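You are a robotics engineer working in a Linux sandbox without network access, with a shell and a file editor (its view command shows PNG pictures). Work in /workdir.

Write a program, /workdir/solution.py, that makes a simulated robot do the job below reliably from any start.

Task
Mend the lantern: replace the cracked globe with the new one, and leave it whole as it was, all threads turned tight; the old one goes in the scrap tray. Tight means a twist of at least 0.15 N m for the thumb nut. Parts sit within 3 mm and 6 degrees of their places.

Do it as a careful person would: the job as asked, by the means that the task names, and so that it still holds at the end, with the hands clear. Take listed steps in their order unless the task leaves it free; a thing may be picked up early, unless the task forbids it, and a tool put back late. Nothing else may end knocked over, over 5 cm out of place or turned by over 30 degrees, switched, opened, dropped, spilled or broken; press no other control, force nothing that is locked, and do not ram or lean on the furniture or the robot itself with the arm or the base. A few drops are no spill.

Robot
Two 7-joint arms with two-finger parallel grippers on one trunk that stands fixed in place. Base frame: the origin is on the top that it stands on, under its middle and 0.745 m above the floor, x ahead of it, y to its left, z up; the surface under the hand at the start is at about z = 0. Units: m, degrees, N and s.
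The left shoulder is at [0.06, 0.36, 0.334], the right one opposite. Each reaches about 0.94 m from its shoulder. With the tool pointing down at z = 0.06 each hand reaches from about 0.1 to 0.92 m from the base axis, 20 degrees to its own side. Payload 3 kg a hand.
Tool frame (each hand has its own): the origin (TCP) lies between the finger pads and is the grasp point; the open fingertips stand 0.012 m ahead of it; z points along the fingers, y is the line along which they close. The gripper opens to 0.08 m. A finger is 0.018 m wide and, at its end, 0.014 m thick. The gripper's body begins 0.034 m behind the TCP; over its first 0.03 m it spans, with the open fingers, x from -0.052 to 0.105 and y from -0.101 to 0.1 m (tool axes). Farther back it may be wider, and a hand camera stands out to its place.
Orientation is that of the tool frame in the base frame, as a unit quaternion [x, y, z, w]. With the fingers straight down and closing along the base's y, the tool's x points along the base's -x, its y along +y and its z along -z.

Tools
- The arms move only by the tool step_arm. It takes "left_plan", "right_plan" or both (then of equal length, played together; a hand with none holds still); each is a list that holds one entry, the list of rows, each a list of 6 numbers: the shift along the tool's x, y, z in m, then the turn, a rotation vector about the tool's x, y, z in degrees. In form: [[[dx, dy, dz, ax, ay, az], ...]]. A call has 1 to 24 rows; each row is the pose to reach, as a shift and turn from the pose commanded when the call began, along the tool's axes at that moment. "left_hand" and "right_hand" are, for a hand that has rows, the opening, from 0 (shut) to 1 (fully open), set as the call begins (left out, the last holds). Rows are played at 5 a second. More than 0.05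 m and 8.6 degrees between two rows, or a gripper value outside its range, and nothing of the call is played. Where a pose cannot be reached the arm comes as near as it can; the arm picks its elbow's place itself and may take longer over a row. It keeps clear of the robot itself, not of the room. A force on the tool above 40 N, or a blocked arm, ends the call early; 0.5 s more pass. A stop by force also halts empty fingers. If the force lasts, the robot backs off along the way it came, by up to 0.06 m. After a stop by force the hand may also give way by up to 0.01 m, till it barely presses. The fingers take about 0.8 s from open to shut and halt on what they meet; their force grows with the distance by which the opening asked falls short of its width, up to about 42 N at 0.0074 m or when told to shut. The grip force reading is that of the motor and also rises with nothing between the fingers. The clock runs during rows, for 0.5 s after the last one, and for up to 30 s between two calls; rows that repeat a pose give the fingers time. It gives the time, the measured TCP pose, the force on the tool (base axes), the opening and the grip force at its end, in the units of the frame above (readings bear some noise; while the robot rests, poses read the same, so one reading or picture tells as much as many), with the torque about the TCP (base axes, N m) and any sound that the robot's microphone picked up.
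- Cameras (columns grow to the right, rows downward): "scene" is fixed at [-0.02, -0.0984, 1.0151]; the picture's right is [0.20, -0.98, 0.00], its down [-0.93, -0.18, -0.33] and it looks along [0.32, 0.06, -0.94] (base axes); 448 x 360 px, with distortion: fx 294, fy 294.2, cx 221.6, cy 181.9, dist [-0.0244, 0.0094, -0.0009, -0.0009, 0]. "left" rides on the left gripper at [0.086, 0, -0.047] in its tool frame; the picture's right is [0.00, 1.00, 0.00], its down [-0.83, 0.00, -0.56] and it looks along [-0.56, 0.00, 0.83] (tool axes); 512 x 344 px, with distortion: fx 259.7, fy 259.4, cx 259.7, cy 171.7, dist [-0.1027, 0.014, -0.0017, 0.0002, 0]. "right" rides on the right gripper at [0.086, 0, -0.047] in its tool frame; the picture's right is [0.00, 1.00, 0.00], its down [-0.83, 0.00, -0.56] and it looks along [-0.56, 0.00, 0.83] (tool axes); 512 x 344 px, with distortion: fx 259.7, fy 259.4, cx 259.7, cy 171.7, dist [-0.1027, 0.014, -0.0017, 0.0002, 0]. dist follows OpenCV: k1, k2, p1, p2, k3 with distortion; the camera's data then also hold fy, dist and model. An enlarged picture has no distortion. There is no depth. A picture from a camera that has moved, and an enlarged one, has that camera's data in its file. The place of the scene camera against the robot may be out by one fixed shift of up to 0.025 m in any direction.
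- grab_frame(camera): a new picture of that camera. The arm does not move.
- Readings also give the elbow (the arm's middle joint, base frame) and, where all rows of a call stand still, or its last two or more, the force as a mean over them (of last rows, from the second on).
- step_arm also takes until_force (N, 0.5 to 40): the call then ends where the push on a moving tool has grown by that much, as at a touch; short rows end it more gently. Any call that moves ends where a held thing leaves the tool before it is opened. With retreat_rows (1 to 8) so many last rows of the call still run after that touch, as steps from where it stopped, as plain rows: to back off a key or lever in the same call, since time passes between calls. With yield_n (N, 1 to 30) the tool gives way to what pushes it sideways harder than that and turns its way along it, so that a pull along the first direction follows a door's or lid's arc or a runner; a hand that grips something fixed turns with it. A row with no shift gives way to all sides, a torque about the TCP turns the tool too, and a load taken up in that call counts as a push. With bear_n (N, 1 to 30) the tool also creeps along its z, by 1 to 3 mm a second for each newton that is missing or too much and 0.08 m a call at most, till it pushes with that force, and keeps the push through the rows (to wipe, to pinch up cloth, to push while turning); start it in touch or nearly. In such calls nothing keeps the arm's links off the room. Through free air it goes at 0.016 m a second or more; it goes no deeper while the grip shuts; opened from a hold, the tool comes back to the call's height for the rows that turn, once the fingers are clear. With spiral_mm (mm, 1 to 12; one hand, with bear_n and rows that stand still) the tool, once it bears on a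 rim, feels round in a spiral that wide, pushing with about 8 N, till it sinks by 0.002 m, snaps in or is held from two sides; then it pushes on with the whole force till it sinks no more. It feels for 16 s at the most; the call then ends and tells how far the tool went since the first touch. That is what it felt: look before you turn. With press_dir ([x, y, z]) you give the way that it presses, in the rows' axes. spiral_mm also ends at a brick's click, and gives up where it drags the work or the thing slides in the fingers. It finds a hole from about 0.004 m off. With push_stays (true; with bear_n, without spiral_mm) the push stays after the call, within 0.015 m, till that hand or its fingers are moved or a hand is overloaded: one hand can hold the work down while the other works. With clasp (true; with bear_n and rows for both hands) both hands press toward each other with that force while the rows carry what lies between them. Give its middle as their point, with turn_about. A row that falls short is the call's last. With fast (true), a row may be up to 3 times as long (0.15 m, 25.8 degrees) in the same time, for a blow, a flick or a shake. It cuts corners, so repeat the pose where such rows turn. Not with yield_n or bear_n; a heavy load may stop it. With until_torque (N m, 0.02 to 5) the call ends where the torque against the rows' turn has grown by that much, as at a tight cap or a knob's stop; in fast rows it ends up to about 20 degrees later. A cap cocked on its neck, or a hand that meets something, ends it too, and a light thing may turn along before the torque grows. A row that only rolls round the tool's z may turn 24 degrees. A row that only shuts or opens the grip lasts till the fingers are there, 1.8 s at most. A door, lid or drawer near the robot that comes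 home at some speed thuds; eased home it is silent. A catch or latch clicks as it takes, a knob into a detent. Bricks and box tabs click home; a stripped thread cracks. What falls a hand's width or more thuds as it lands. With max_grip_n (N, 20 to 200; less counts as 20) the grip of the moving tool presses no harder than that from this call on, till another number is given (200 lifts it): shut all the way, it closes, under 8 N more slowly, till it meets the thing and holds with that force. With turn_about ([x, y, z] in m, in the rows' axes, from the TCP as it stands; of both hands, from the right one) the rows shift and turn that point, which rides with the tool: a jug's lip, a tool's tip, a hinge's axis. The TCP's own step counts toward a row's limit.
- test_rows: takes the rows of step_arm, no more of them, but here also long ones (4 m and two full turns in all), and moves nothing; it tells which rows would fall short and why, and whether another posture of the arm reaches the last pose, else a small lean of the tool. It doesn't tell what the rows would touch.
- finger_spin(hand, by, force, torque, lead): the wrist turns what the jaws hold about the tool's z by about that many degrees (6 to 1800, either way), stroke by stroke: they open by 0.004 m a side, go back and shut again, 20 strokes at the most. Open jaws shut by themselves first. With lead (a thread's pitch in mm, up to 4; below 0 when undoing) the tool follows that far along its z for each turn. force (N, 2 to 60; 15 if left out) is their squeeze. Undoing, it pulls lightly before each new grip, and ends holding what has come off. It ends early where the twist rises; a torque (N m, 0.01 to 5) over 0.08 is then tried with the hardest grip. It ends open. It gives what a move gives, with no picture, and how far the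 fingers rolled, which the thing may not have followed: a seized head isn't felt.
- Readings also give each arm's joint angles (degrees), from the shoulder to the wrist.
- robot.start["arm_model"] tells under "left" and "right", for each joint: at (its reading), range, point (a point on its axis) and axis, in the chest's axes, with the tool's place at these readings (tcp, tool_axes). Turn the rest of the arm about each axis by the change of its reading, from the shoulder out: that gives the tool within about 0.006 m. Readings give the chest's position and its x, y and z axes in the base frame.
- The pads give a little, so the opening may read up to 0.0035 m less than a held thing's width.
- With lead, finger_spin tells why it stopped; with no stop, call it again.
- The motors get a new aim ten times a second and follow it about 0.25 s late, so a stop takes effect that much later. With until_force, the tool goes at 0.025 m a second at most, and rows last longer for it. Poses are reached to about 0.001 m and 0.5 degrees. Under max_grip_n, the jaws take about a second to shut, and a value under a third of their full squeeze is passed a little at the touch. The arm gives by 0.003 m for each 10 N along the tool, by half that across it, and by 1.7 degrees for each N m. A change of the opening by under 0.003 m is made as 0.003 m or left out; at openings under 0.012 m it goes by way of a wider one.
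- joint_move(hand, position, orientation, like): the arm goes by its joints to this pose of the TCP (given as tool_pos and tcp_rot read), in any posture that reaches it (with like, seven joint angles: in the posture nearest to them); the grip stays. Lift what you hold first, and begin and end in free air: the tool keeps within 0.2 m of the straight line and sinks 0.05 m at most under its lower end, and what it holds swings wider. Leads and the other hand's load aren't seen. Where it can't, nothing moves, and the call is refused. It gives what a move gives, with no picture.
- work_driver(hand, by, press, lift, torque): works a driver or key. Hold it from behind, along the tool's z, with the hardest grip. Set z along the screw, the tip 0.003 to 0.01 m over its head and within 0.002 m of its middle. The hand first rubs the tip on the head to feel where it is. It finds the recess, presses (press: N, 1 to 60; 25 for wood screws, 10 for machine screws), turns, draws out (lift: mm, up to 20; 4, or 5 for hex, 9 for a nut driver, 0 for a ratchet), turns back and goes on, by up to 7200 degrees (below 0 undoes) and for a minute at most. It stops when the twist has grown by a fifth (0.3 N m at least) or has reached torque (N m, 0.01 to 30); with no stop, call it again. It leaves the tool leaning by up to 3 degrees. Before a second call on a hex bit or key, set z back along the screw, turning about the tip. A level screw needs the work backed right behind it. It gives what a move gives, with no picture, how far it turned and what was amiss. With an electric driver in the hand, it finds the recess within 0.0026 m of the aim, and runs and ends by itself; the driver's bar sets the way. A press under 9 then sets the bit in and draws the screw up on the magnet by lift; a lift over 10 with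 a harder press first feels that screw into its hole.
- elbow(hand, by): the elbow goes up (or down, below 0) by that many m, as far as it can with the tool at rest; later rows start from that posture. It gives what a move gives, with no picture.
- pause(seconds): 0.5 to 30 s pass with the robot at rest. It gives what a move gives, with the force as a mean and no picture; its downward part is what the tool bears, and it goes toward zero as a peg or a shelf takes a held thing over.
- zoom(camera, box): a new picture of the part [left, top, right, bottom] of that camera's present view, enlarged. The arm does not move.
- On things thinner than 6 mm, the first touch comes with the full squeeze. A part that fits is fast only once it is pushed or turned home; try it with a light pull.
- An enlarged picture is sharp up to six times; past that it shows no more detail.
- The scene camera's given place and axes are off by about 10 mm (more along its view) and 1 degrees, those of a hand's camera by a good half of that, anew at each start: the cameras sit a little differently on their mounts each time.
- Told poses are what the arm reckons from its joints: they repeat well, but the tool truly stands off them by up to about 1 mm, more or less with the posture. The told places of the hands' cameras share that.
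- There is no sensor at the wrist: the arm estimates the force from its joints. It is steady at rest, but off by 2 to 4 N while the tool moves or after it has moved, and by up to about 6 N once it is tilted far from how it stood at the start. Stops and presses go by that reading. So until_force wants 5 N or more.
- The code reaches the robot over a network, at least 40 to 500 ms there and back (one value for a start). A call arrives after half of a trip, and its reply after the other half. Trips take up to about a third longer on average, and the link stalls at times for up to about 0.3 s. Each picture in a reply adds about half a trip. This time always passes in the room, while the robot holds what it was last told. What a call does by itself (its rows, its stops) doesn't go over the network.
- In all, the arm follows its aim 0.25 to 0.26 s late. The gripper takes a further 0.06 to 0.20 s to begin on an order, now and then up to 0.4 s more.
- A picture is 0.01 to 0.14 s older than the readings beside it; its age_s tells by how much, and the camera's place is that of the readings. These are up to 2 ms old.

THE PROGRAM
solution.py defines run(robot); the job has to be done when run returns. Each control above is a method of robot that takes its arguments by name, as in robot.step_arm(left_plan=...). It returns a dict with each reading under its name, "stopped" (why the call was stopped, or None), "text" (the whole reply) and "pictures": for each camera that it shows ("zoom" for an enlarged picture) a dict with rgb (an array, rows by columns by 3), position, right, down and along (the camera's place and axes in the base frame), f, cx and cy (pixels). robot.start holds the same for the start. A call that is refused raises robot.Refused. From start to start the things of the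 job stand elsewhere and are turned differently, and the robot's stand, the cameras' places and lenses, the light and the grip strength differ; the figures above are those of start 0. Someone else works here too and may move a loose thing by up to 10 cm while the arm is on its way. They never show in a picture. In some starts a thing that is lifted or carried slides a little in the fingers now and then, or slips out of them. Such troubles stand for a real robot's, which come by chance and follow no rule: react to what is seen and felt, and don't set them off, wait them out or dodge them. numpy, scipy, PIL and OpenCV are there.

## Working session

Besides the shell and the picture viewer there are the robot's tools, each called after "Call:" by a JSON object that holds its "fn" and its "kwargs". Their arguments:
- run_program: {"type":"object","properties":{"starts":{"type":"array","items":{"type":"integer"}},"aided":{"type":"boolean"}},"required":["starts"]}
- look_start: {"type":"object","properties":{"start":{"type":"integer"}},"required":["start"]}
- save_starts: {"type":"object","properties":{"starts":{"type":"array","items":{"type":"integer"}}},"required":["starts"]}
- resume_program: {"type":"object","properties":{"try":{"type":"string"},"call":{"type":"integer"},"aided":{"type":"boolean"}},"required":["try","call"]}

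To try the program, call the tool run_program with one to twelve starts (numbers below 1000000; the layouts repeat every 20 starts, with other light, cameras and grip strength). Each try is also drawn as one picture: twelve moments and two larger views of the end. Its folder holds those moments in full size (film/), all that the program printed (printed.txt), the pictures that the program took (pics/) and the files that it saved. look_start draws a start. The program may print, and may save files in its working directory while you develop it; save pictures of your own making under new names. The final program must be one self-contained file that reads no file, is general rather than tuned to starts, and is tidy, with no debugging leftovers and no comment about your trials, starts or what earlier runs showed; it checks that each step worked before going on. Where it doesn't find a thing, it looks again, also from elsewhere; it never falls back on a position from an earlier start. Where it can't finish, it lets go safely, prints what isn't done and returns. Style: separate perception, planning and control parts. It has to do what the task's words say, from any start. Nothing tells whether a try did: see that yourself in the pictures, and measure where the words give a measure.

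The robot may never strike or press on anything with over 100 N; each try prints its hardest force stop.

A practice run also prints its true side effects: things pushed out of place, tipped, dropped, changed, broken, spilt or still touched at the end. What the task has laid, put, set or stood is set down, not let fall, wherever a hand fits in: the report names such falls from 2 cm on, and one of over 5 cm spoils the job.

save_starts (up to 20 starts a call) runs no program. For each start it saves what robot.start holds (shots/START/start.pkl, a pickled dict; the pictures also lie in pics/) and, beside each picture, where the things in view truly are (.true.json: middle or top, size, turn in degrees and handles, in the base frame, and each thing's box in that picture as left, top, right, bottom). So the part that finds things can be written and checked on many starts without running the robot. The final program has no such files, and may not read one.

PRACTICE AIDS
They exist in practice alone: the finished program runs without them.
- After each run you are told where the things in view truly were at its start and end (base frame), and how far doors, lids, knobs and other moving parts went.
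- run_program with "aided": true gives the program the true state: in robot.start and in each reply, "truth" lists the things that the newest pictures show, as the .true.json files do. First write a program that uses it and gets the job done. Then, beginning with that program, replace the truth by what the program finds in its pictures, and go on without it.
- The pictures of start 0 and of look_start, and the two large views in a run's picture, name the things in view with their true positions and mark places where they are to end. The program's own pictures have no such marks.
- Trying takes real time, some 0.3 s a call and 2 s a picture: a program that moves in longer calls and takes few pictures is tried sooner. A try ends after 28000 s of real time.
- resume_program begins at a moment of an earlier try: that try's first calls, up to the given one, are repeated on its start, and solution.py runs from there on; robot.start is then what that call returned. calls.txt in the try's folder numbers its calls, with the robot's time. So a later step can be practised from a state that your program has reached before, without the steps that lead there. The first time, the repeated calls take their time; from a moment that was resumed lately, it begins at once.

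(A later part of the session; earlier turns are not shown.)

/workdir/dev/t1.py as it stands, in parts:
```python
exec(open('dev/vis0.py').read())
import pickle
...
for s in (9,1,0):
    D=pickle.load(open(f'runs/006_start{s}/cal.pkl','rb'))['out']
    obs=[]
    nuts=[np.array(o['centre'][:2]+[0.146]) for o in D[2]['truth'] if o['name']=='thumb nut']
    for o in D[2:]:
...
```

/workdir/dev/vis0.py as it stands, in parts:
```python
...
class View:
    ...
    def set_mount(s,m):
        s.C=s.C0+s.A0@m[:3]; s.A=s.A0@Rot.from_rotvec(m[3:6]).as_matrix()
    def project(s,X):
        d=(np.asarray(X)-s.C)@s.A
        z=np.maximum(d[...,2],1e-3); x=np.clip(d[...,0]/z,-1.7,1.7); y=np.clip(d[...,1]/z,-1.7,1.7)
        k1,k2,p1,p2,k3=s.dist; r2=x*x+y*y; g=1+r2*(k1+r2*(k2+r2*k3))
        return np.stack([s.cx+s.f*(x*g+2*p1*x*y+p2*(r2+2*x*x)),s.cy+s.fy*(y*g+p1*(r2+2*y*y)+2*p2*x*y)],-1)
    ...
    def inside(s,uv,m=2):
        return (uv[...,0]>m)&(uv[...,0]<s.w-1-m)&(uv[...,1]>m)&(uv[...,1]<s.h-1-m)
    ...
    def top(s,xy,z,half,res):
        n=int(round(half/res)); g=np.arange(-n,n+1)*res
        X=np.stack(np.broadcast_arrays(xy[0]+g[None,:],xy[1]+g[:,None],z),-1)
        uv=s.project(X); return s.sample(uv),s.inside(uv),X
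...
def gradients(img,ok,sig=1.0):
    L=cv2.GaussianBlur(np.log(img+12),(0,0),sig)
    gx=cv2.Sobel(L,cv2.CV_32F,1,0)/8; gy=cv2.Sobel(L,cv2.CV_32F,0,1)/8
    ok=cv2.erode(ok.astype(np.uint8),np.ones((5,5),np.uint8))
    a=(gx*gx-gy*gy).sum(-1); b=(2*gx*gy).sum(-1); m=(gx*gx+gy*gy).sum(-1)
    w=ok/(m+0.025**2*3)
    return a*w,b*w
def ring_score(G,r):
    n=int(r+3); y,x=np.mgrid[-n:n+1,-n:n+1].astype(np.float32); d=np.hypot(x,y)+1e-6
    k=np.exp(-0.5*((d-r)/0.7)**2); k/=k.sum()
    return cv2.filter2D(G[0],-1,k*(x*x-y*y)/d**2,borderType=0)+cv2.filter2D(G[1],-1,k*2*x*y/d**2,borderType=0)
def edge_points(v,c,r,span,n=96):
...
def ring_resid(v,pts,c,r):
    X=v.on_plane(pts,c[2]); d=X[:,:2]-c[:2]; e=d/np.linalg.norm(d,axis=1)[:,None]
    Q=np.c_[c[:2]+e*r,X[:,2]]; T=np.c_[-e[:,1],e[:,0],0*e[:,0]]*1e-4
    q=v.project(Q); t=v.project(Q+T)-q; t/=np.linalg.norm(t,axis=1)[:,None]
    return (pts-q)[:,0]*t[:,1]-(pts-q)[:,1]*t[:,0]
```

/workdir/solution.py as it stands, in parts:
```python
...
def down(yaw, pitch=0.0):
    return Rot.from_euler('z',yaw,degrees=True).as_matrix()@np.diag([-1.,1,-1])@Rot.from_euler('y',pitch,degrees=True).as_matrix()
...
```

```bash
cd /workdir; cat > dev/t2.py <<'E'
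exec(open('dev/vis0.py').read())
import pickle,sys
A0=np.array([[0,1,0],[-.827,0,-.562],[-.562,0,.827]]).T; U,_,Vt=np.linalg.svd(A0); A0=U@Vt
def fit_nut(v,c,r0=0.0125):
    rr=[r0,0.0032]
    for span in(5,3,1.5):
        E=[edge_points(v,c,r,span,n_)[0] for r,n_ in zip(rr,(120,40))]
        f=lambda p:np.concatenate([ring_resid(v,E[0],p[:3],r0),ring_resid(v,E[1],p[:3],p[3])])
        p=least_squares(f,np.r_[c,rr[1]],loss='cauchy',f_scale=0.3,x_scale=1e-3).x; c=p[:3]; rr[1]=p[3]
    e=f(p)
    return c,E,np.mean(abs(e)<0.5),np.median(abs(e))
for s in (9,1,0):
  D=pickle.load(open(f'runs/006_start{s}/cal.pkl','rb'))['out']
  nuts=[np.array(o['centre'][:2]+[0.146]) for o in D[2]['truth'] if o['name']=='thumb nut']
  obs=[]
  for o in D[2:]:
    v=View(o['pic']); R=Rot.from_quat(o['quat']).as_matrix()
    Rc=v.A0@A0.T
    print(s,'world offs',(v.C0-o['pos']-Rc@[0.086,0,-0.047])*1000,Rot.from_matrix(Rc@R.T).as_rotvec(degrees=True))
    for j,n in enumerate(nuts):
        if not v.inside(v.project(n),10): continue
        img,ok,X=v.top(n,0.146,0.05,0.0004)
        G=gradients(img,ok)
        best=max(((ring_score(G,k*0.0125/0.0004)+0.7*ring_score(G,k*0.0032/0.0004),k) for k in np.arange(0.8,1.5,0.02)),key=lambda t:t[0].max())
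        iy,ix=np.unravel_index(best[0].argmax(),best[0].shape); c=X[iy,ix]; k=best[1]
        c=v.C+(c-v.C)/k
        c,E,inl,med=fit_nut(v,c)
        if best[0].max()>1.0 and inl>0.65: obs.append((o['tag'],v,j,E,c,np.array(o['pos']),v.C0.copy()))
        else: print('rejected',o['tag'],j,best[0].max(),inl)
  for mode in('cam','tool'):
    for o in obs: o[1].C0=o[6] if mode=='cam' else o[5]+o[1].A0@A0.T@[0.086,0,-0.047]
    def res(p,sel,split=False):
        out=[]
        for tag,v,j,E,c,_,_ in sel:
            v.set_mount(p[:6]); n=np.r_[p[6+2*j:8+2*j],0.146]
            out.append(np.r_[ring_resid(v,E[0],n,p[10]),ring_resid(v,E[1],n,p[11])]*np.linalg.norm(n-v.C)/v.f*1000)
        return out if split else np.concatenate(out)
    sel=[o for o in obs if o[0]=='cal']
    p=np.r_[np.zeros(6),nuts[0][:2],nuts[1][:2],0.0125,0.0032]
    p=least_squares(res,p,args=(sel,),x_scale=1e-3).x
    p=least_squares(res,p,args=(sel,),loss='cauchy',f_scale=0.2,x_scale=1e-3).x
    print(s,mode,'t',p[:3]*1000,'r',np.degrees(p[3:6]),'nuts',(p[6:10]-np.r_[nuts[0][:2],nuts[1][:2]])*1000,'spacing',np.linalg.norm(p[6:8]-p[8:10]),'r',p[10:]*1000)
    print('   med mm',[round(float(np.median(abs(e))),2) for e in res(p,obs,True)])
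    for tag,v,j,E,c,pos,_ in obs:
        if tag=='cal': continue
        v.set_mount(p[:6]); f=lambda q:np.r_[ring_resid(v,E[0],q,p[10]),ring_resid(v,E[1],q,p[11])]
        q=least_squares(f,nuts[j],loss='cauchy',f_scale=0.3,x_scale=1e-3).x
        print('   ',tag,'world',(q-nuts[j])*1000,'tool',(v.A0@A0.T).T@(q-pos)*1000, np.median(abs(f(q))))
E
python3 dev/t2.py 2>&1 | grep -v Warn
```

```text
9 world offs [ 0.3629  1.9141 -0.0135] [ 0.1077 -0.0661 -0.0338]
9 world offs [0.4851 1.713  0.1958] [ 0.1044 -0.1    -0.0299]
9 world offs [ 0.2914  1.7653 -0.0379] [ 0.1464 -0.1254 -0.0605]
9 world offs [0.5341 1.6212 0.3568] [ 0.1102 -0.0838 -0.0398]
9 world offs [0.6926 1.6937 0.2542] [ 0.1034 -0.0855  0.0194]
9 world offs [ 0.4696  1.8253 -0.0361] [ 0.1439 -0.0835 -0.0208]
9 world offs [0.4468 1.7406 0.1815] [ 0.1417 -0.0288 -0.0262]
9 world offs [0.4572 1.7466 0.1832] [ 0.1454 -0.0337 -0.0309]
9 cam t [ 0.9929 -3.227   6.2143] r [-0.2094 -0.5055 -0.1831] nuts [0.3893 1.8103 0.3538 1.9539] spacing 0.09594129095674243 r [12.536   3.2629]
   med mm [0.08, 0.06, 0.06, 0.07, 0.05, 0.05, 0.05, 0.05, 0.05, 0.26, 0.22, 0.3]
    near world [ 0.0621  2.1312 -0.1927] tool [-1.9176  0.9358  3.7947] 0.19225228805763067
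    near world [-0.0599  1.7736 -0.083 ] tool [-1.4105 -1.1541  3.8853] 0.31669207176348857
    held world [-0.2189  1.8904 -0.0087] tool [-1.4484 -0.884   3.9101] 0.29509435298775255
9 tool t [ 0.6972 -2.8974  6.299 ] r [-0.1867 -0.3453 -0.2068] nuts [-0.2053  0.2515 -0.0948  0.4888] spacing 0.09584173971171843 r [12.526   3.2604]
   med mm [0.09, 0.07, 0.05, 0.06, 0.05, 0.05, 0.06, 0.05, 0.04, 0.1, 0.18, 0.24]
    near world [-0.2401  0.5248 -0.061 ] tool [-0.3767  0.3909  3.661 ] 0.1174662014452765
    near world [-0.6069  0.3132 -0.1813] tool [-0.334  -0.0255  3.981 ] 0.19172745794910148
    held world [-0.7572  0.4125 -0.0992] tool [-0.3522  0.2442  3.9978] 0.18072038147202785
1 world offs [-1.1582 -0.4511  0.0628] [-0.0127 -0.0549  0.0336]
1 world offs [-1.2182 -0.0505  0.2474] [-0.0236 -0.0533  0.0053]
1 world offs [-1.3122 -0.2785  0.3191] [ 0.0553  0.0319 -0.0061]
1 world offs [-1.1825 -0.3476  0.1745] [0.0484 0.0682 0.0236]
1 world offs [-0.8425 -0.2086  0.0769] [ 0.1009 -0.0401 -0.0798]
1 world offs [-1.0358 -0.2589  0.05  ] [ 0.053  -0.1055 -0.0446]
1 world offs [-1.2973 -0.2347  0.3339] [-0.0291  0.0321  0.07  ]
1 world offs [-1.1777 -0.2295  0.339 ] [-0.0248  0.0247  0.0609]
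1 cam t [-2.8142 -0.6101 -2.8908] r [-0.3336  0.2091  0.3222] nuts [-1.6752 -0.4083 -1.6645  0.0387] spacing 0.0961456765766684 r [12.5533  3.2871]
   med mm [0.06, 0.05, 0.22, 0.13, 0.05, 0.04, 0.08, 0.1, 0.06, 0.16, 0.31, 0.3]
    near world [-1.7919 -0.0865 -0.1131] tool [0.8296 1.0178 3.9119] 0.1671115210076098
    near world [-2.0798 -0.3942  0.2134] tool [-0.0196  1.6932  3.2854] 0.1605279056021877
    held world [-2.026  -0.4016  0.2103] tool [0.0071 1.542  3.2884] 0.20819304802281247
1 tool t [-3.4658  0.0172 -2.9282] r [-0.1848  0.4269  0.1303] nuts [-0.6245 -0.0555 -0.1623  0.3822] spacing 0.09599095370923723 r [12.5413  3.2844]
   med mm [0.06, 0.05, 0.07, 0.05, 0.07, 0.03, 0.06, 0.05, 0.05, 0.21, 0.16, 0.17]
    near world [-0.3411  0.3499 -0.0553] tool [-0.5497  0.391   3.8543] 0.09368297823812775
    near world [-0.6993  0.298  -0.021 ] tool [-0.5377  0.2385  3.5198] 0.12018875167356088
    held world [-0.7617  0.2893 -0.032 ] tool [-0.5243  0.2028  3.5309] 0.14571888561354746
0 world offs [-0.2137  1.1447  1.177 ] [-0.0788 -0.0067 -0.0231]
0 world offs [-0.5011  0.8691  1.2283] [ 0.1111 -0.044  -0.0243]
0 world offs [-0.0298  0.9159  0.8537] [-0.0736  0.0272  0.042 ]
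0 world offs [-0.4371  0.9566  1.3546] [ 0.1152 -0.002  -0.0429]
rejected cal 0 0.98142517 0.8833333333333333
0 world offs [-0.4197  1.0015  1.279 ] [-0.0377  0.0899 -0.0078]
0 world offs [-0.2241  0.8877  1.2708] [-0.0108 -0.0092 -0.027 ]
0 world offs [-0.0113  0.6726  1.2381] [-0.0347  0.0025 -0.0387]
0 world offs [-0.0148  0.6559  1.1686] [ 0.0366  0.0552 -0.0457]
0 cam t [-1.0934 -0.6101 16.9917] r [-0.0245 -0.2678 -0.1626] nuts [-0.8967  0.731  -0.4111  0.9389] spacing 0.09574277629827121 r [12.4995  3.2373]
   med mm [0.07, 0.06, 0.06, 0.05, 0.07, 0.06, 0.09, 0.05, 0.17, 0.26, 0.27]
    near world [-0.4131  0.6247  0.084 ] tool [ 0.2193 -1.0133  3.4135] 0.1256804691944244
    near world [-0.4479  0.4654 -0.025 ] tool [ 0.6218 -0.2622  3.3236] 0.16069163757292482
    held world [-0.4399  0.4525 -0.0889] tool [ 0.5698 -0.3396  3.387 ] 0.22004859066920993
0 tool t [-0.7855  0.4425 15.9396] r [ 0.0447 -0.2735 -0.1013] nuts [-0.1057 -0.5037  0.0372 -0.3625] spacing 0.09606209187993951 r [12.5395  3.2422]
   med mm [0.14, 0.05, 0.07, 0.15, 0.05, 0.05, 0.05, 0.08, 0.31, 0.19, 0.19]
    near world [-0.6905 -0.5863  0.0353] tool [-0.2051  0.1542  3.4654] 0.19211544187266957
    near world [-0.4478 -0.7946 -0.038 ] tool [-0.5006  0.3101  3.3395] 0.2063089117973436
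    held world [-0.4524 -0.8178 -0.0472] tool [-0.5676  0.2265  3.3488] 0.2503533639113999
```

```bash
cd /workdir
mkdir -p src; cat > src/00_head.py <<'E'
"""Change the globe of a lantern with two arms and their hand cameras.

Parts: measures of the things, perception, planning, control, and the job itself.
Lengths are in metres and angles in degrees, in the robot's base frame.
"""
import math

import cv2
import numpy as np
from scipy import ndimage
from scipy.optimize import least_squares
from scipy.spatial.transform import Rotation

# ======================================================================================
# Measures of the things
# ======================================================================================

POST_OFFSET = 0.048         # from the lantern's axis to each post
NUT_RADIUS, NUT_BORE, NUT_HEIGHT = 0.01253, 0.00326, 0.014
NUT_TOP = 0.146             # top of a tight nut

UP = np.array([0.0, 0.0, 1.0])


class Trouble(Exception):
    """A step did not work."""


def at(xy, z):
    return np.array([xy[0], xy[1], z], float)


def heading(angle):
    return np.array([math.cos(math.radians(angle)), math.sin(math.radians(angle))])


def bearing(vector):
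    return math.degrees(math.atan2(vector[1], vector[0]))


def length(vector):
    return float(np.linalg.norm(vector))


def wrap(angle, period=360.0):
    return (angle + period / 2) % period - period / 2


def rotation(vector):
    return Rotation.from_rotvec(vector, degrees=True).as_matrix()


def tool_axes(yaw, pitch=0.0):
    """Fingers down. At yaw 0 the camera rides on the -x side; pitch swings the fingers to that side."""
    return rotation([0, 0, yaw]) @ np.diag([-1.0, 1.0, -1.0]) @ rotation([0, pitch, 0])

E
cat > src/10_view.py <<'E'

# ======================================================================================
# Perception
# ======================================================================================

class View:
    """One picture with the place of its camera, which rides on a carrier (a tool, or the base)."""

    def __init__(self, picture, carrier, mount):
        self.rgb = np.asarray(picture["rgb"], np.float32)
        self.height, self.width = self.rgb.shape[:2]
        self.focal = np.array([picture["f"], picture.get("fy", picture["f"])], float)
        self.middle = np.array([picture["cx"], picture["cy"]], float)
        self.dist = np.array(picture.get("dist", np.zeros(5)), float)
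        self.carrier = carrier
        self.place(mount)

    def place(self, mount):
        position, axes = self.carrier
        self.origin, self.axes = position + axes @ mount[0], axes @ mount[1]

    def project(self, points):
        local = (np.asarray(points) - self.origin) @ self.axes
        flat = np.clip(local[..., :2] / np.maximum(local[..., 2:], 1e-3), -1.7, 1.7)
        x, y = flat[..., 0], flat[..., 1]
        k1, k2, p1, p2, k3 = self.dist
        r2 = x * x + y * y
        gain = 1 + r2 * (k1 + r2 * (k2 + r2 * k3))
        bent = np.stack([x * gain + 2 * p1 * x * y + p2 * (r2 + 2 * x * x),
                         y * gain + p1 * (r2 + 2 * y * y) + 2 * p2 * x * y], -1)
        return self.middle + self.focal * bent

    def rays(self, pixels):
        """Unit rays through pixels, in the camera's axes."""
        flat = (np.asarray(pixels, float).reshape(-1, 2) - self.middle) / self.focal
        if len(flat) and self.dist.any():
            flat = cv2.undistortPoints(flat[:, None], np.eye(3), self.dist)[:, 0]
        rays = np.c_[flat, np.ones(len(flat))]
        return rays / np.linalg.norm(rays, axis=1, keepdims=True)

    def holds(self, pixels, margin=2):
        u, v = pixels[..., 0], pixels[..., 1]
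        return (u > margin) & (u < self.width - 1 - margin) & (v > margin) & (v < self.height - 1 - margin)

    def sample(self, pixels, image=None):
        pixels = pixels.astype(np.float32)
        return cv2.remap(self.rgb if image is None else image, pixels[..., 0], pixels[..., 1],
                         cv2.INTER_LINEAR, borderMode=cv2.BORDER_REPLICATE)

    def pixel_size(self, point):
        return float((point - self.origin) @ self.axes[:, 2] / self.focal[0])


class Plan:
    """A view redrawn as from straight above, true to scale for all that lies at height z."""

    def __init__(self, view, xy, z, reach, cell):
        steps = np.arange(-round(reach / cell), round(reach / cell) + 1) * cell
        self.cell = cell
        self.points = np.stack(np.broadcast_arrays(xy[0] + steps[None, :], xy[1] + steps[:, None], z), -1)
        pixels = view.project(self.points)
        blur = 0.4 * cell / max(view.pixel_size(at(xy, z)), 1e-5)
        self.rgb = view.sample(pixels, cv2.GaussianBlur(view.rgb, (0, 0), min(blur, 6)) if blur > 0.6 else None)
        self.seen = view.holds(pixels)
        logs = cv2.GaussianBlur(np.log(self.rgb + 12), (0, 0), 0.9)
        gx, gy = cv2.Sobel(logs, cv2.CV_32F, 1, 0) / 8, cv2.Sobel(logs, cv2.CV_32F, 0, 1) / 8
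        weight = cv2.erode(self.seen.astype(np.uint8), np.ones((5, 5), np.uint8))
        weight = weight / ((gx * gx + gy * gy).sum(-1) + 0.0015)
        self.edges = ((gx * gx - gy * gy).sum(-1) * weight, (2 * gx * gy).sum(-1) * weight)

    def ring_score(self, radius):
        """For each cell, how well edges follow a circle round it: about 0.8 for a whole clean one."""
        radius = radius / self.cell
        y, x = np.mgrid[-int(radius + 3):int(radius + 3) + 1, -int(radius + 3):int(radius + 3) + 1].astype(np.float32)
        distance = np.hypot(x, y) + 1e-6
        kernel = np.exp(-0.5 * ((distance - radius) / 0.7) ** 2)
        kernel /= kernel.sum() * distance ** 2
        return (cv2.filter2D(self.edges[0], -1, kernel * (x * x - y * y), borderType=cv2.BORDER_CONSTANT)
                + cv2.filter2D(self.edges[1], -1, kernel * 2 * x * y, borderType=cv2.BORDER_CONSTANT))

    def peaks(self, score, count=1, apart=0.01):
        """The best places of a score map, as (score, point)."""
        size = 2 * int(apart / self.cell / 2) + 1
        rows, columns = np.nonzero(score >= ndimage.maximum_filter(score, max(size, 3)))
        order = np.argsort(-score[rows, columns])[:count]
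        return [(float(score[rows[i], columns[i]]), self.points[rows[i], columns[i]].copy()) for i in order]


def circle(centre, radius, normal=UP, count=96):
    across = np.cross(normal, [1.0, 0.0, 0.0] if abs(normal[0]) < 0.9 else [0.0, 1.0, 0.0])
    across /= length(across)
    angles = np.arange(count)[:, None] * 2 * np.pi / count
    return centre + radius * (np.cos(angles) * across + np.sin(angles) * np.cross(normal, across))


def edge_rays(view, curve, span, use=None):
    """Rays to the strongest edge within span pixels of each point of a closed curve."""
    pixels = view.project(curve)
    tangent = np.roll(pixels, -1, 0) - np.roll(pixels, 1, 0)
    normal = tangent[:, ::-1] * [1, -1] / (np.linalg.norm(tangent, axis=1, keepdims=True) + 1e-9)
    steps = np.arange(-span - 1.5, span + 1.51, 0.25)
    profile = view.sample(pixels[:, None] + normal[:, None] * steps[None, :, None], cv2.GaussianBlur(view.rgb, (0, 0), 0.7))
    slope = 4 * np.linalg.norm(ndimage.gaussian_filter1d(profile, 2.0, axis=1, order=1, mode="nearest"), axis=-1)
    slope, steps = slope[:, 6:-6], steps[6:-6]
    best = slope.argmax(1)
    index, inner = np.arange(len(pixels)), np.clip(best, 1, len(steps) - 2)
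    before, peak, after = slope[index, inner - 1], slope[index, inner], slope[index, inner + 1]
    shift = steps[inner] + 0.125 * (before - after) / np.minimum(before - 2 * peak + after, -1e-6)
    good = (best == inner) & (peak > 1.5) & view.holds(pixels, span + 1)
    if use is not None:
        good &= use
    return view.rays((pixels + normal * shift[:, None])[good])


def ring_errors(view, rays, centre, radius, normal=UP):
    """By how many pixels each ray misses a circle."""
    rays = rays @ view.axes.T
    distance = (centre - view.origin) @ normal / (rays @ normal)
    radial = view.origin + rays * distance[:, None] - centre
    size = np.linalg.norm(radial, axis=1) + 1e-9
    radial /= size[:, None]
    across = np.cross(rays, np.cross(normal, radial))
    squash = np.abs((across * radial).sum(1)) / (np.linalg.norm(across, axis=1) + 1e-9)
    return (size - radius) * squash * view.focal[0] / np.abs(distance)


class Sighting:
    """Rings with a common middle, fitted to the edges in one view."""

    def __init__(self, view, centre, radii, spans=(5, 3, 1.5), free_height=True):
        self.view, self.radii, self.centre, self.support = view, radii, np.array(centre, float), 0.0
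        counts = [max(32, int(120 * radius / max(radii))) for radius in radii]
        free = 3 if free_height else 2
        for span in spans:
            self.rays = [edge_rays(view, circle(self.centre, r, count=n), span) for r, n in zip(radii, counts)]
            if sum(map(len, self.rays)) < 20:
                return
            fit = least_squares(lambda p: self.errors(np.r_[p, self.centre[free:]]), self.centre[:free],
                                loss="cauchy", f_scale=0.2 * span, x_scale=1e-3, max_nfev=25)
            self.centre[:free] = fit.x
        self.support = float(np.sum(np.abs(self.errors(self.centre)) < 0.7) / sum(counts))

    def errors(self, centre):
        return np.concatenate([ring_errors(self.view, rays, centre, r) for rays, r in zip(self.rays, self.radii)])


def sight_rings(view, guess, radii, reach, slack=0.0, cell=0.0005, free_height=True):
    """Finds rings near a guess; their distance from the camera may be out by slack."""
    plan = Plan(view, guess, guess[2], reach + 1.3 * max(radii), cell)
    near = np.linalg.norm(plan.points - guess, axis=-1) <= reach
    step = 0.8 * cell / max(radii)
    count = round(slack / length(guess - view.origin) / step)
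    found = []
    for scale in 1 + step * np.arange(-count, count + 1):
        score, point = plan.peaks(near * sum(plan.ring_score(scale * r) for r in radii) / len(radii))[0]
        found.append((score, view.origin + (point - view.origin) / scale))
    return Sighting(view, max(found, key=lambda item: item[0])[1], radii, free_height=free_height)


class Mount:
    """How a hand camera truly sits on its tool, fitted to sightings of things that stand still."""

    SPREAD = np.array([0.006, 0.006, 0.01, 0.6, 0.6, 0.6])

    def __init__(self, position, axes):
        self.told, self.error, self.records = (position, axes), np.zeros(6), []

    def pose(self, error=None):
        error = self.error if error is None else error
        position, axes = self.told
        return position + axes @ error[:3], axes @ rotation(error[3:])

    def learn(self, marks):
        """marks: for each thing, its height and its sightings. Returns the things' places and the worst misfit."""
        marks = self.records + marks

        def misses(p):
            pose, result = self.pose(p[:6]), []
            for index, (z, sightings) in enumerate(marks):
                centre = at(p[6 + 2 * index:], z)
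                for sighting in sightings:
                    sighting.view.place(pose)
                    errors = sighting.errors(centre) * sighting.view.pixel_size(centre) / 0.00015
                    result.append(errors)
            return result

        start = np.concatenate([self.error] + [sightings[-1].centre[:2] for _, sightings in marks])
        scale = np.r_[self.SPREAD, np.full(2 * len(marks), 0.005)]
        for softness in (20.0, 2.0):
            def cost(p):
                errors = np.concatenate(misses(p))
                return np.r_[softness * np.arcsinh(errors / softness) / 5, p[:6] / self.SPREAD]
            start = least_squares(cost, start, x_scale=scale, max_nfev=20).x
        misfit = 0.00015 * max(float(np.median(np.abs(errors))) for errors in misses(start))
        self.error = start[:6]
        return start[6:].reshape(-1, 2)[len(self.records):], misfit

E
cat > src/30_arm.py <<'E'

# ======================================================================================
# Control
# ======================================================================================

class Arm:
    """One arm with its gripper and camera. A pose is a TCP position with a yaw and a pitch (see tool_axes)."""

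    def __init__(self, robot, name):
        self.robot, self.name, self.reply = robot, name, robot.start
        self.side = 1 if name == "left" else -1
        model = robot.start["arm_model"][name]
        self.shoulder = np.array(robot.start["chest position"]) + model["point"][0]
        self.lens = robot.start["pictures"][name]
        position, axes = self.pose
        camera_axes = np.c_[self.lens["right"], self.lens["down"], self.lens["along"]]
        self.mount = Mount(axes.T @ (self.lens["position"] - position), Rotation.from_matrix(axes.T @ camera_axes).as_matrix())
        self.yaw, self.pitch = 0.0, 0.0
        self.take_over()

    def reading(self, key):
        return self.reply[f"{self.name}_{key}"]

    @property
    def pose(self):
        return np.array(self.reading("tool_pos")), Rotation.from_quat(self.reading("tcp_rot")).as_matrix()

    @property
    def gap(self):
        return self.reading("finger_gap")

    @property
    def force(self):
        return np.array(self.reading("ft_force"))

    def take_over(self):
        """Takes the measured pose for the commanded one, after a call that ended elsewhere than asked."""
        self.aim, self.aim_axes = self.pose
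        self.yaw += wrap(bearing(self.aim_axes[:, 1]) - 90 - self.yaw)
        self.pitch = math.degrees(math.asin(np.clip(self.aim_axes[2, 0], -1, 1)))

    def path(self, goals, step, turn, ease):
        """Poses, one for each row, along straight lines through the goals."""
        poses, last = [], np.r_[self.aim, self.yaw, self.pitch]
        for goal in goals:
            change = goal - last
            rows = max(length(change[:3]) / step, length(change[3:]) / turn)
            count = max(1, math.ceil(rows * (1.5 if ease else 1) - 1e-6))
            for part in np.arange(1, count + 1) / count:
                poses.append(last + change * (part * part * (3 - 2 * part) if ease else part))
            last = goal
        return poses

    def rows(self, poses):
        shifts = [self.aim_axes.T @ (pose[:3] - self.aim) for pose in poses]
        turns = [Rotation.from_matrix(self.aim_axes.T @ tool_axes(*pose[3:])).as_rotvec(degrees=True) for pose in poses]
        return [[float(value) for value in np.r_[shift, turn]] for shift, turn in zip(shifts, turns)]

    def goal(self, position=None, yaw=None, pitch=None):
        return np.r_[self.aim if position is None else position,
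                     self.yaw if yaw is None else yaw, self.pitch if pitch is None else pitch]

    def play(self, poses, opening=None, **options):
        """Plays poses as rows. Returns why it stopped early, or None."""
        if opening is not None:
            options[f"{self.name}_hand"] = float(np.clip(opening / 0.08, 0, 1))
        while poses:
            count = next((i for i, pose in enumerate(poses[:24]) if abs(pose[3] - self.yaw) > 150), 24)
            part, poses = poses[:count], poses[count:]
            self.reply = self.robot.step_arm(**{f"{self.name}_plan": [self.rows(part)]}, **options)
            options.pop(f"{self.name}_hand", None)
            self.aim, (self.yaw, self.pitch) = part[-1][:3].copy(), part[-1][3:]
            self.aim_axes = tool_axes(self.yaw, self.pitch)
            stop = self.reply["stopped"] or next((key for key in self.reply if "out of reach" in key), None)
            debug_move(self, stop)  # DEBUG
            if stop:
                self.take_over()
                return stop
        return None

    def move(self, *goals, step=0.045, turn=8.0, ease=False, wait=0, settle=0, **options):
        poses = self.path(goals, step, turn, ease)
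        return self.play([self.goal()] * wait + poses + poses[-1:] * settle, **options)

    def trim(self):
        """In free air: learns from the measured pose where the commanded one truly is."""
        position, axes = self.pose
        self.aim = self.aim + 0.7 * (position - self.aim)
        slant = Rotation.from_matrix(self.aim_axes.T @ axes).as_rotvec(degrees=True)
        self.aim_axes = self.aim_axes @ rotation(0.5 * slant)

    def grip(self, opening, **options):
        return self.play([self.goal()], opening=opening, **options)

    def look(self, points=None):
        """A picture from the hand camera; enlarged round the given points."""
        if points is None:
            picture = self.robot.grab_frame(camera=self.name)["pictures"][self.name]
        else:
            whole = View(self.lens, self.pose, self.mount.pose())
            pixels, size = whole.project(points), np.array([whole.width, whole.height])
            low, high = np.clip(pixels.min(0), 0, size), np.clip(pixels.max(0), 0, size)
            half = size * np.clip(np.max((high - low) / size), 0.2, 1.0) / 2
            middle = np.clip((low + high) / 2, half, size - half)
            box = [int(round(value)) for value in np.r_[middle - half, middle + half]]
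            picture = self.robot.zoom(camera=self.name, box=box)["pictures"]["zoom"]
        debug_view(self, picture)  # DEBUG
        return View(picture, self.pose, self.mount.pose())

E
cat > dev/debug.py <<'E'

import pickle, time
np.set_printoptions(precision=4, suppress=True, linewidth=220)
DBG = dict(views=0, quiet=False, tag='')
def debug_move(arm, stop):
    if DBG['quiet'] and not stop: return
    p, R = arm.pose; r = arm.reply
    extra = {k: v for k, v in r.items() if k not in ('text', 'truth', 'pictures', 'clock') and not k.startswith(('left_', 'right_', 'chest', 'right joints', 'left joints')) and v is not None}
    print(f"  ~[{r['clock']:.1f}] {arm.name[0]} {p} yaw {arm.yaw:.0f} err {np.round((p-arm.aim)*1000,1)} F {arm.reading('ft_force')} Tz {arm.reading('ft_torque')[2]} gap {arm.gap} gf {arm.reading('grasp_force')} q7 {arm.reading('joint angles')[6]} {extra or ''}")
def debug_view(arm, picture):
    DBG['views'] += 1
    pic = dict(picture); pic['rgb'] = cv2.imencode('.png', np.asarray(picture['rgb']))[1]
    with open('views.pkl', 'ab') as f:
        pickle.dump(dict(n=DBG['views'], tag=DBG['tag'], hand=arm.name, pic=pic, pose=arm.pose, mount=arm.mount.pose(), gap=arm.gap, clock=arm.reply['clock'], truth=arm.reply.get('truth')), f)
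def truth(arm, *names):
    return [o for o in arm.reply.get('truth', []) if o['name'] in names and 'centre' in o]
def show(arm, *names):
    print('   truth', ' | '.join(f"{o['name'][-5:]} {o.get('centre')} {o.get('yaw')} t{o.get('tilt')}" for o in truth(arm, *names)))
E
cat > dev/e2.py <<'E'

def run(robot):
    arms={n:Arm(robot,n) for n in('left','right')}
    T=truth(arms['left'],'lantern base')[0]; L=np.array(T['centre'][:2]); ly=T['yaw']
    a,o=(arms['right'],arms['left']) if L[1]>-0.005 else (arms['left'],arms['right'])
    DBG['quiet']=True
    o.move(o.goal([0.34,o.side*0.62,0.45],o.side*40))
    az=bearing(L-a.shoulder[:2]); y0=az-a.side*25
    nuts=[L+s*POST_OFFSET*heading(ly) for s in(1,-1)]
    marks=[(NUT_TOP,[]),(NUT_TOP,[])]
    for k,(z,dy,back) in enumerate(((0.30,0,-0.04),(0.20,45,0),(0.20,-45,0))):
        a.move(a.goal(at(L,z)+back*tool_axes(y0+dy)[:,0],y0+dy),settle=2); a.trim()
        v=a.look(circle(at(L,NUT_TOP),0.085 if k==0 else 0.068))
        t0=time.process_time()
        for n,m in zip(nuts,marks):
            if not v.holds(v.project(at(n,NUT_TOP)),10): continue
            s=sight_rings(v,at(n,NUT_TOP),(NUT_RADIUS,NUT_BORE),0.025 if k<2 else 0.012,0.025 if k==0 else 0.006)
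            print('cal',k,s.support,(s.centre-at(n,NUT_TOP))*1000)
            if s.support>0.6: m[1].append(s)
        used=[m for m in marks if m[1]]
        pl,mis=a.mount.learn(used)
        if len(used)==2: nuts=list(pl)
        print('learn',a.mount.error,pl,mis,time.process_time()-t0)
    a.mount.records=marks
    n=nuts[0]; out=bearing(nuts[0]-nuts[1])
    yn=min([out+k*180 for k in range(-3,4)],key=lambda y:abs(y-(az-a.side*45)))
    A=30; H=0.0028
    a.move(a.goal(at(n,0.20),yn-A),opening=0.036); a.trim()
    a.move(a.goal(at(n,NUT_TOP+H+0.012)),step=0.02,settle=1); a.trim()
    a.move(a.goal(at(n,NUT_TOP+H)),step=0.01,settle=2); a.trim()
    c=at(n,NUT_TOP); pitch=0.0015
    def see(tag):
        DBG['tag']=tag
        v=a.look(circle(c,0.017)); s=Sighting(v,c,(NUT_RADIUS,NUT_BORE),spans=(9,4,1.5))
        p,R=a.pose
        print(tag,'sup %.2f'%s.support,'world',s.centre,'tool',np.round(R.T@(s.centre-p)*1000,2),'F',a.force,'gap',a.gap)
        return s
    for k in range(34):
        s=see(f'open{k}')
        if s.support<0.5: break
        c=s.centre
        if k>0 and c[2]>0.1565: break
        off=c[:2]-a.pose[0][:2]
        if length(off)>0.0006:
            a.aim=a.pose[0]; a.move(a.goal(c+UP*H),settle=1); print('  corr',np.round((c+UP*H-a.pose[0])*1000,2))
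        a.move(a.goal(a.aim+UP*pitch/6,yn+A),turn=20,wait=3,opening=0)
        if k%6==0: see(f'held{k}')
        if k%2: show(a,'thumb nut','lantern base')
        a.move(a.goal(c+UP*(H+pitch/6),yn-A),turn=20,wait=2,settle=1,opening=0.031); a.trim()
        if k>=23 and c[2]<=zprev+0.00005: break
        zprev=c[2]
    print(a.reply['clock'])
E
cat > build.sh <<'E'
#!/bin/bash
# build.sh [extra files]: development build with debug hooks
cat src/*.py dev/debug.py "$@" > solution.py && python3 -m py_compile solution.py && echo built
E
chmod +x build.sh; ./build.sh dev/e2.py
```

```text
built
```

Call:
{"fn": "run_program", "kwargs": {"starts": [9], "aided": true}}

```text
start 9: the program ran to its end; ended at 172 s after 110 calls; force stops 0; side effects: none; picture: runs/007_start9/film.png
truly, at the start (base frame, m): lantern base middle [0.373, -0.001, 0.071], turned -92.0 degrees; new globe middle [0.255, 0.252, 0.042], turned -175.0 degrees; lantern hood middle [0.373, -0.001, 0.143], turned -92.0 degrees; thumb nut middle [0.375, 0.047, 0.139], turned -92.0 degrees; thumb nut middle [0.371, -0.049, 0.139], turned -92.0 degrees; cracked globe middle [0.373, -0.001, 0.09], turned -92.0 degrees; scrap tray top [0.301, -0.254, 0.004], turned -95.0 degrees; leaflet middle [0.575, 0.03, 0.133], turned -90.0 degrees
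truly, at the end (base frame, m): lantern base middle [0.373, -0.007, 0.071], turned -91.0 degrees; new globe middle [0.255, 0.252, 0.042], turned -175.0 degrees; lantern hood middle [0.373, -0.007, 0.143], turned -91.0 degrees; thumb nut middle [0.373, 0.041, 0.139], turned -91.0 degrees; thumb nut middle [0.372, -0.055, 0.144], turned -145.0 degrees; cracked globe middle [0.372, -0.006, 0.09], turned -91.0 degrees; scrap tray top [0.301, -0.254, 0.004], turned -95.0 degrees; leaflet middle [0.575, 0.03, 0.133], turned -90.0 degrees; scrap tray middle [0.301, -0.254, 0.015], turned -95.0 degrees; parts tray middle [0.296, 0.298, 0.008], turned -83.0 degrees; small tier middle [0.33, -0.47, 0.013], turned -93.0 degrees
F [-0.4 -0.3  0.7] gap 0.0309
   truth  base [0.372, -0.005, 0.071] -91.0 t0 | b nut [0.373, 0.043, 0.139] -91.0 t0 | b nut [0.371, -0.052, 0.142] 152.0 t0
open16 sup 0.92 world [ 0.3717 -0.0519  0.1487] tool [ 0.26 -0.77  2.64] F [-0.9 -1.2  0.6] gap 0.0309
  corr [0.41 0.47 0.16]
open17 sup 0.84 world [ 0.3715 -0.0518  0.1486] tool [-0.29  0.    4.13] F [-0.2 -0.3  0.8] gap 0.0309
   truth  base [0.372, -0.005, 0.071] -91.0 t0 | b nut [0.374, 0.043, 0.139] -91.0 t0 | b nut [0.371, -0.053, 0.142] -87.0 t0
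open18 sup 0.91 world [ 0.3713 -0.0519  0.1489] tool [ 0.17 -0.24  2.63] F [-1.   0.1  0.3] gap 0.0309
held18 sup 0.84 world [ 0.3715 -0.0526  0.1491] tool [0.19 0.05 2.54] F [-0.7 -0.1  0.7] gap 0.0238
open19 sup 0.91 world [ 0.3718 -0.0525  0.1491] tool [-0.04 -0.56  2.47] F [-1.5 -0.5  0.1] gap 0.0309
   truth  base [0.373, -0.006, 0.071] -91.0 t0 | b nut [0.373, 0.042, 0.139] -91.0 t0 | b nut [0.372, -0.054, 0.143] 33.0 t0
open20 sup 0.92 world [ 0.372  -0.0531  0.1494] tool [0.86 0.04 2.34] F [-1.5  0.1  0.8] gap 0.0309
  corr [ 0.31  0.5  -0.44]
open21 sup 0.93 world [ 0.3719 -0.0533  0.1496] tool [-0.35  0.17  3.07] F [-1.6 -0.3  0.7] gap 0.0307
   truth  base [0.372, -0.006, 0.071] -91.0 t0 | b nut [0.373, 0.042, 0.139] -91.0 t0 | b nut [0.372, -0.054, 0.143] 153.0 t0
open22 sup 0.91 world [ 0.372  -0.0533  0.1497] tool [ 0.04 -0.13  3.06] F [-1.1 -1.   0.2] gap 0.0307
open23 sup 0.93 world [ 0.3717 -0.0534  0.15  ] tool [-0.04 -0.15  2.95] F [-1.  0.  0.] gap 0.0307
   truth  base [0.372, -0.006, 0.071] -91.0 t0 | b nut [0.373, 0.042, 0.139] -91.0 t0 | b nut [0.371, -0.054, 0.143] -86.0 t0
open24 sup 0.92 world [ 0.3716 -0.0535  0.1501] tool [-0.14 -0.    2.79] F [-1.1  0.1  0.1] gap 0.0307
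held24 sup 0.86 world [ 0.3712 -0.0534  0.1502] tool [-0.25  0.05  2.82] F [-0.6  0.2  1.6] gap 0.0238
open25 sup 0.93 world [ 0.3716 -0.0534  0.1503] tool [-0.26  0.1   2.72] F [-1.6 -0.2  0.4] gap 0.0307
   truth  base [0.372, -0.006, 0.071] -91.0 t0 | b nut [0.373, 0.042, 0.139] -91.0 t0 | b nut [0.371, -0.054, 0.144] 34.0 t0
open26 sup 0.93 world [ 0.3715 -0.0535  0.1503] tool [ 0.01 -0.12  2.66] F [-1.7  0.4  0.6] gap 0.0307
open27 sup 0.93 world [ 0.3722 -0.0538  0.1505] tool [ 0.01 -0.18  2.63] F [-0.8 -0.5  1. ] gap 0.0307
   truth  base [0.372, -0.006, 0.071] -91.0 t0 | b nut [0.373, 0.042, 0.139] -91.0 t0 | b nut [0.371, -0.054, 0.144] 154.0 t0
open28 sup 0.93 world [ 0.3719 -0.054   0.1505] tool [0.23 0.04 3.32] F [-0.7 -0.3 -0.4] gap 0.0307
172.3
```

```bash
cd /workdir; cat $(ls -d runs/* | tail -1)/printed.txt | cut -c1-170 | head -48
```

```text
cal 0 0.5526315789473685 [-3.3016 -0.1018  6.9258]
cal 0 0.9868421052631579 [-2.885  -0.4014  7.233 ]
learn [-0.     -0.0017  0.0071  0.127  -0.049  -0.0329] [[0.3726 0.0486]] 3.3965261492593635e-05 0.19726060199999995
cal 1 0.8947368421052632 [-2.8244  0.8432 -0.2045]
cal 1 0.9342105263157895 [-2.6704  1.4981 -1.5324]
learn [-0.0015 -0.0032  0.006  -0.1308 -0.3051 -0.1727] [[ 0.3709 -0.0484]
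 [ 0.3748  0.0473]] 5.2983947560012724e-05 0.15501846899999994
cal 2 0.8355263157894737 [ 0.438  -0.6037 -0.2936]
cal 2 0.881578947368421 [ 0.4667 -0.073  -0.206 ]
learn [-0.0008 -0.0035  0.0058 -0.1667 -0.4902 -0.183 ] [[ 0.3707 -0.0488]
 [ 0.3747  0.047 ]] 5.073718960480809e-05 0.1734792300000001
open0 sup 0.92 world [ 0.3711 -0.0487  0.146 ] tool [-0.01  0.22  2.75] F [ 0.3 -1.3  0.4] gap 0.0357
held0 sup 0.86 world [ 0.3708 -0.0487  0.1462] tool [-0.27  0.06  2.78] F [0.7 0.2 0.1] gap 0.024
open1 sup 0.93 world [ 0.371  -0.0487  0.1461] tool [-0.38 -0.35  2.7 ] F [0.1 0.1 0.5] gap 0.031
   truth  base [0.373, -0.002, 0.071] -92.0 t0 | b nut [0.375, 0.046, 0.139] -92.0 t0 | b nut [0.37, -0.049, 0.14] 28.0 t0
open2 sup 0.93 world [ 0.3705 -0.0487  0.1463] tool [0.21 0.11 2.78] F [-0.4  0.3  0.6] gap 0.031
open3 sup 0.94 world [ 0.3719 -0.0492  0.1463] tool [ 0.61 -0.84  2.7 ] F [-1.2 -1.2  0.6] gap 0.031
  corr [ 0.29  0.04 -0.2 ]
   truth  base [0.373, -0.002, 0.071] -92.0 t0 | b nut [0.374, 0.046, 0.139] -92.0 t0 | b nut [0.371, -0.05, 0.14] 148.0 t0
open4 sup 0.93 world [ 0.3715 -0.0493  0.1466] tool [-0.53  0.45  3.24] F [-1.3 -0.1  1.5] gap 0.031
  corr [-0.01 -0.4  -0.44]
open5 sup 0.93 world [ 0.3717 -0.0498  0.1468] tool [ 0.15 -0.77  3.06] F [-0.8 -0.8  1. ] gap 0.0309
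  corr [-0.53 -0.84 -0.06]
   truth  base [0.373, -0.003, 0.071] -91.0 t0 | b nut [0.374, 0.045, 0.139] -91.0 t0 | b nut [0.372, -0.051, 0.14] -91.0 t0
open6 sup 0.92 world [ 0.3723 -0.05    0.1472] tool [ 0.17 -0.38  2.85] F [-0.3  0.   0.8] gap 0.0309
held6 sup 0.82 world [ 0.3715 -0.0498  0.1473] tool [0.02 0.07 2.94] F [ 1.3 -2.2  0.3] gap 0.0238
open7 sup 0.93 world [ 0.3716 -0.0503  0.1474] tool [0.72 0.49 2.63] F [-1.7 -0.5  0.7] gap 0.0309
  corr [ 0.11 -0.05  0.36]
   truth  base [0.373, -0.003, 0.071] -92.0 t0 | b nut [0.374, 0.045, 0.139] -92.0 t0 | b nut [0.371, -0.051, 0.141] 30.0 t0
open8 sup 0.90 world [ 0.3712 -0.0505  0.1473] tool [ 0.66 -0.17  3.08] F [-0.8 -1.   1. ] gap 0.031
  corr [ 0.08  0.15 -0.38]
open9 sup 0.91 world [ 0.3711 -0.0506  0.1476] tool [-0.28 -0.2   2.94] F [-0.9  0.1 -0.2] gap 0.0309
   truth  base [0.372, -0.003, 0.071] -92.0 t0 | b nut [0.374, 0.045, 0.139] -92.0 t0 | b nut [0.371, -0.051, 0.141] 150.0 t0
open10 sup 0.91 world [ 0.3709 -0.0506  0.1477] tool [0.02 0.55 2.92] F [-0.2 -0.4  0.7] gap 0.0309
open11 sup 0.90 world [ 0.3714 -0.0513  0.1478] tool [ 0.5  -0.73  2.71] F [-0.3  0.6  0.4] gap 0.031
  corr [-0.16  0.17 -0.  ]
   truth  base [0.373, -0.004, 0.071] -91.0 t0 | b nut [0.374, 0.044, 0.139] -91.0 t0 | b nut [0.371, -0.052, 0.141] -90.0 t0
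open12 sup 0.91 world [ 0.3716 -0.0511  0.148 ] tool [-0.36  0.3   3.37] F [0.  0.5 0.5] gap 0.031
held12 sup 0.85 world [ 0.3714 -0.0514  0.1482] tool [-0.36  0.08  3.33] F [ 0.1 -0.9  0.2] gap 0.0238
open13 sup 0.91 world [ 0.3717 -0.0514  0.1482] tool [ 0.24 -0.23  2.76] F [-1.2 -0.4  1.6] gap 0.0309
   truth  base [0.372, -0.004, 0.071] -91.0 t0 | b nut [0.374, 0.044, 0.139] -91.0 t0 | b nut [0.371, -0.052, 0.142] 31.0 t0
open14 sup 0.91 world [ 0.3715 -0.0515  0.1484] tool [-0.01 -0.31  2.82] F [-0.5 -0.5  0.5] gap 0.031
open15 sup 0.90 world [ 0.3712 -0.0517  0.1485] tool [0.46 0.21 2.6 ] F [-0.4 -0.3  0.7] gap 0.0309
   truth  base [0.372, -0.005, 0.071] -91.0 t0 | b nut [0.373, 0.043, 0.139] -91.0 t0 | b nut [0.371, -0.052, 0.142] 152.0 t0
open16 sup 0.92 world [ 0.3717 -0.0519  0.1487] tool [ 0.26 -0.77  2.64] F [-0.9 -1.2  0.6] gap 0.0309
  corr [0.41 0.47 0.16]
open17 sup 0.84 world [ 0.3715 -0.0518  0.1486] tool [-0.29  0.    4.13] F [-0.2 -0.3  0.8] gap 0.0309
   truth  base [0.372, -0.005, 0.071] -91.0 t0 | b nut [0.374, 0.043, 0.139] -91.0 t0 | b nut [0.371, -0.053, 0.142] -87.0 t0
```

```bash
cd /workdir
tail -4 runs/007_start9/calls.txt; cat > dev/embed.py <<'E'
# embed.py run -> dev/state.py : start dict + last mounts of that run, for hand-made resumes
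import sys,pickle,base64,zlib,numpy as np,re
run=sys.argv[1]; s=int(run.split('start')[1])
st=pickle.load(open(f'shots/{s}/start.pkl','rb'))
for p in st['pictures'].values(): p['rgb']=np.zeros_like(p['rgb'])
mounts={}
with open(f'runs/{run}/views.pkl','rb') as f:
    try:
        while True: v=pickle.load(f); mounts[v['hand']]=v['mount']
    except EOFError: pass
open('dev/state.py','w').write(f"\nimport base64,zlib\nSTATE=pickle.loads(zlib.decompress(base64.b64decode({base64.b64encode(zlib.compress(pickle.dumps((st,mounts))))!r})))\n"+'''
def resumed(robot):
    now=robot.start; st,mounts=STATE
    class P:
        start=st
        def __getattr__(s,k): return getattr(robot,k)
    arms={n:Arm(P(),n) for n in('left','right')}
    for n,a in arms.items():
        if n in mounts: a.mount.told=mounts[n]
        a.reply=now; a.yaw=bearing(a.pose[0][:2]-a.shoulder[:2])+a.side*a.reading('joint angles')[6]; a.take_over()
    return arms
''')
E
python3 dev/embed.py 007_start9; cat > dev/e3.py <<'E'

def run(robot):
    arms=resumed(robot); a=arms['right']
    DBG['quiet']=True
    c=np.array([0.3719,-0.054,0.1505]); yn=a.yaw+30; H=0.0045; A=45
    print('yaw',a.yaw)
    def see(tag,c):
        DBG['tag']=tag
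        v=a.look(circle(c,0.017)); s=Sighting(v,c,(NUT_RADIUS,NUT_BORE),spans=(9,4,1.5))
        p,R=a.pose
        print(tag,'sup %.2f'%s.support,'world',s.centre,'tool',np.round(R.T@(s.centre-p)*1000,2),'F',a.force,'gap',a.gap)
        return s
    # probe the dome with the shut fingertips
    L=np.array([0.3727,-0.006]); d=heading(yn+90)
    a.move(a.goal(at(c,0.19),yn)); a.move(a.goal(at(L+d*0.03,0.19),yn-90),opening=0,settle=2); a.trim()
    for r in (0.014,0.018,0.022,0.026,0.030):
        a.move(a.goal(at(L+d*(r+0.009),0.165)),settle=2); a.trim(); f0=a.force
        out=[]
        for z in np.arange(0.161,0.136,-0.001):
            if z-0.012>0.149-(r-0.014)*0.6: continue
            a.move(a.goal(at(a.aim,z)),settle=1)
            df=a.force-f0
            if df[2]>2.5: break
        print('probe r',r,'tip z',a.pose[0][2]-0.012,'cmd',z-0.012,df)
        a.move(a.goal(at(a.aim,0.165)))
    show(a,'thumb nut','lantern base')
    a.move(a.goal(at(a.aim,0.19)),a.goal(at(c,0.19),yn-A),opening=0.036,settle=1); a.trim()
    a.move(a.goal(c+UP*0.016),step=0.02,settle=1); a.trim()
    s=sight_rings(a.look(circle(c,0.025)),c,(NUT_RADIUS,NUT_BORE),0.008,0.002); c=s.centre
    a.move(a.goal(c+UP*H),step=0.01,settle=2); a.trim()
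    for k in range(22):
        s=see(f'open{k}',c)
        if s.support<0.5: break
        c=s.centre
        if length(c[:2]-a.pose[0][:2])>0.0008:
            a.aim=a.pose[0]; a.move(a.goal(c+UP*H),settle=1)
        z0=a.aim[2]
        a.move(a.goal(a.aim+UP*0.001*A/180,yn+A),turn=23,wait=3,opening=0)
        if k%2: show(a,'thumb nut','lantern base')
        if c[2]>0.1512:
            f0=a.force
            a.move(a.goal(a.aim+UP*0.0012),settle=1); print('   pull',a.force-f0,a.pose[0][2]-a.aim[2])
            s=see('  pulled',a.pose[0]-UP*H)
            if s.centre[2]>c[2]+0.0011:
                a.move(a.goal(a.aim+UP*0.002),settle=1); print('   pull',a.force-f0,a.pose[0][2]-a.aim[2])
                s=see('  pulled2',a.pose[0]-UP*H); show(a,'thumb nut','lantern base')
                if a.force[2]-f0[2]>-1.5: break
            a.move(a.goal(at(a.aim,z0+0.001*A/180)))
        a.move(a.goal(c+UP*(H+0.001*A/180),yn-A),turn=23,wait=2,settle=1,opening=0.031); a.trim()
    a.move(a.goal(a.aim+UP*0.02,yn),step=0.005,settle=2)
    a.look(circle(c,0.03)); show(a,'thumb nut','lantern base')
E
./build.sh dev/state.py dev/e3.py
```

```text
107 167.7 s step_arm
108 168.0 s zoom
109 170.1 s step_arm
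110 172.3 s step_arm
built
```

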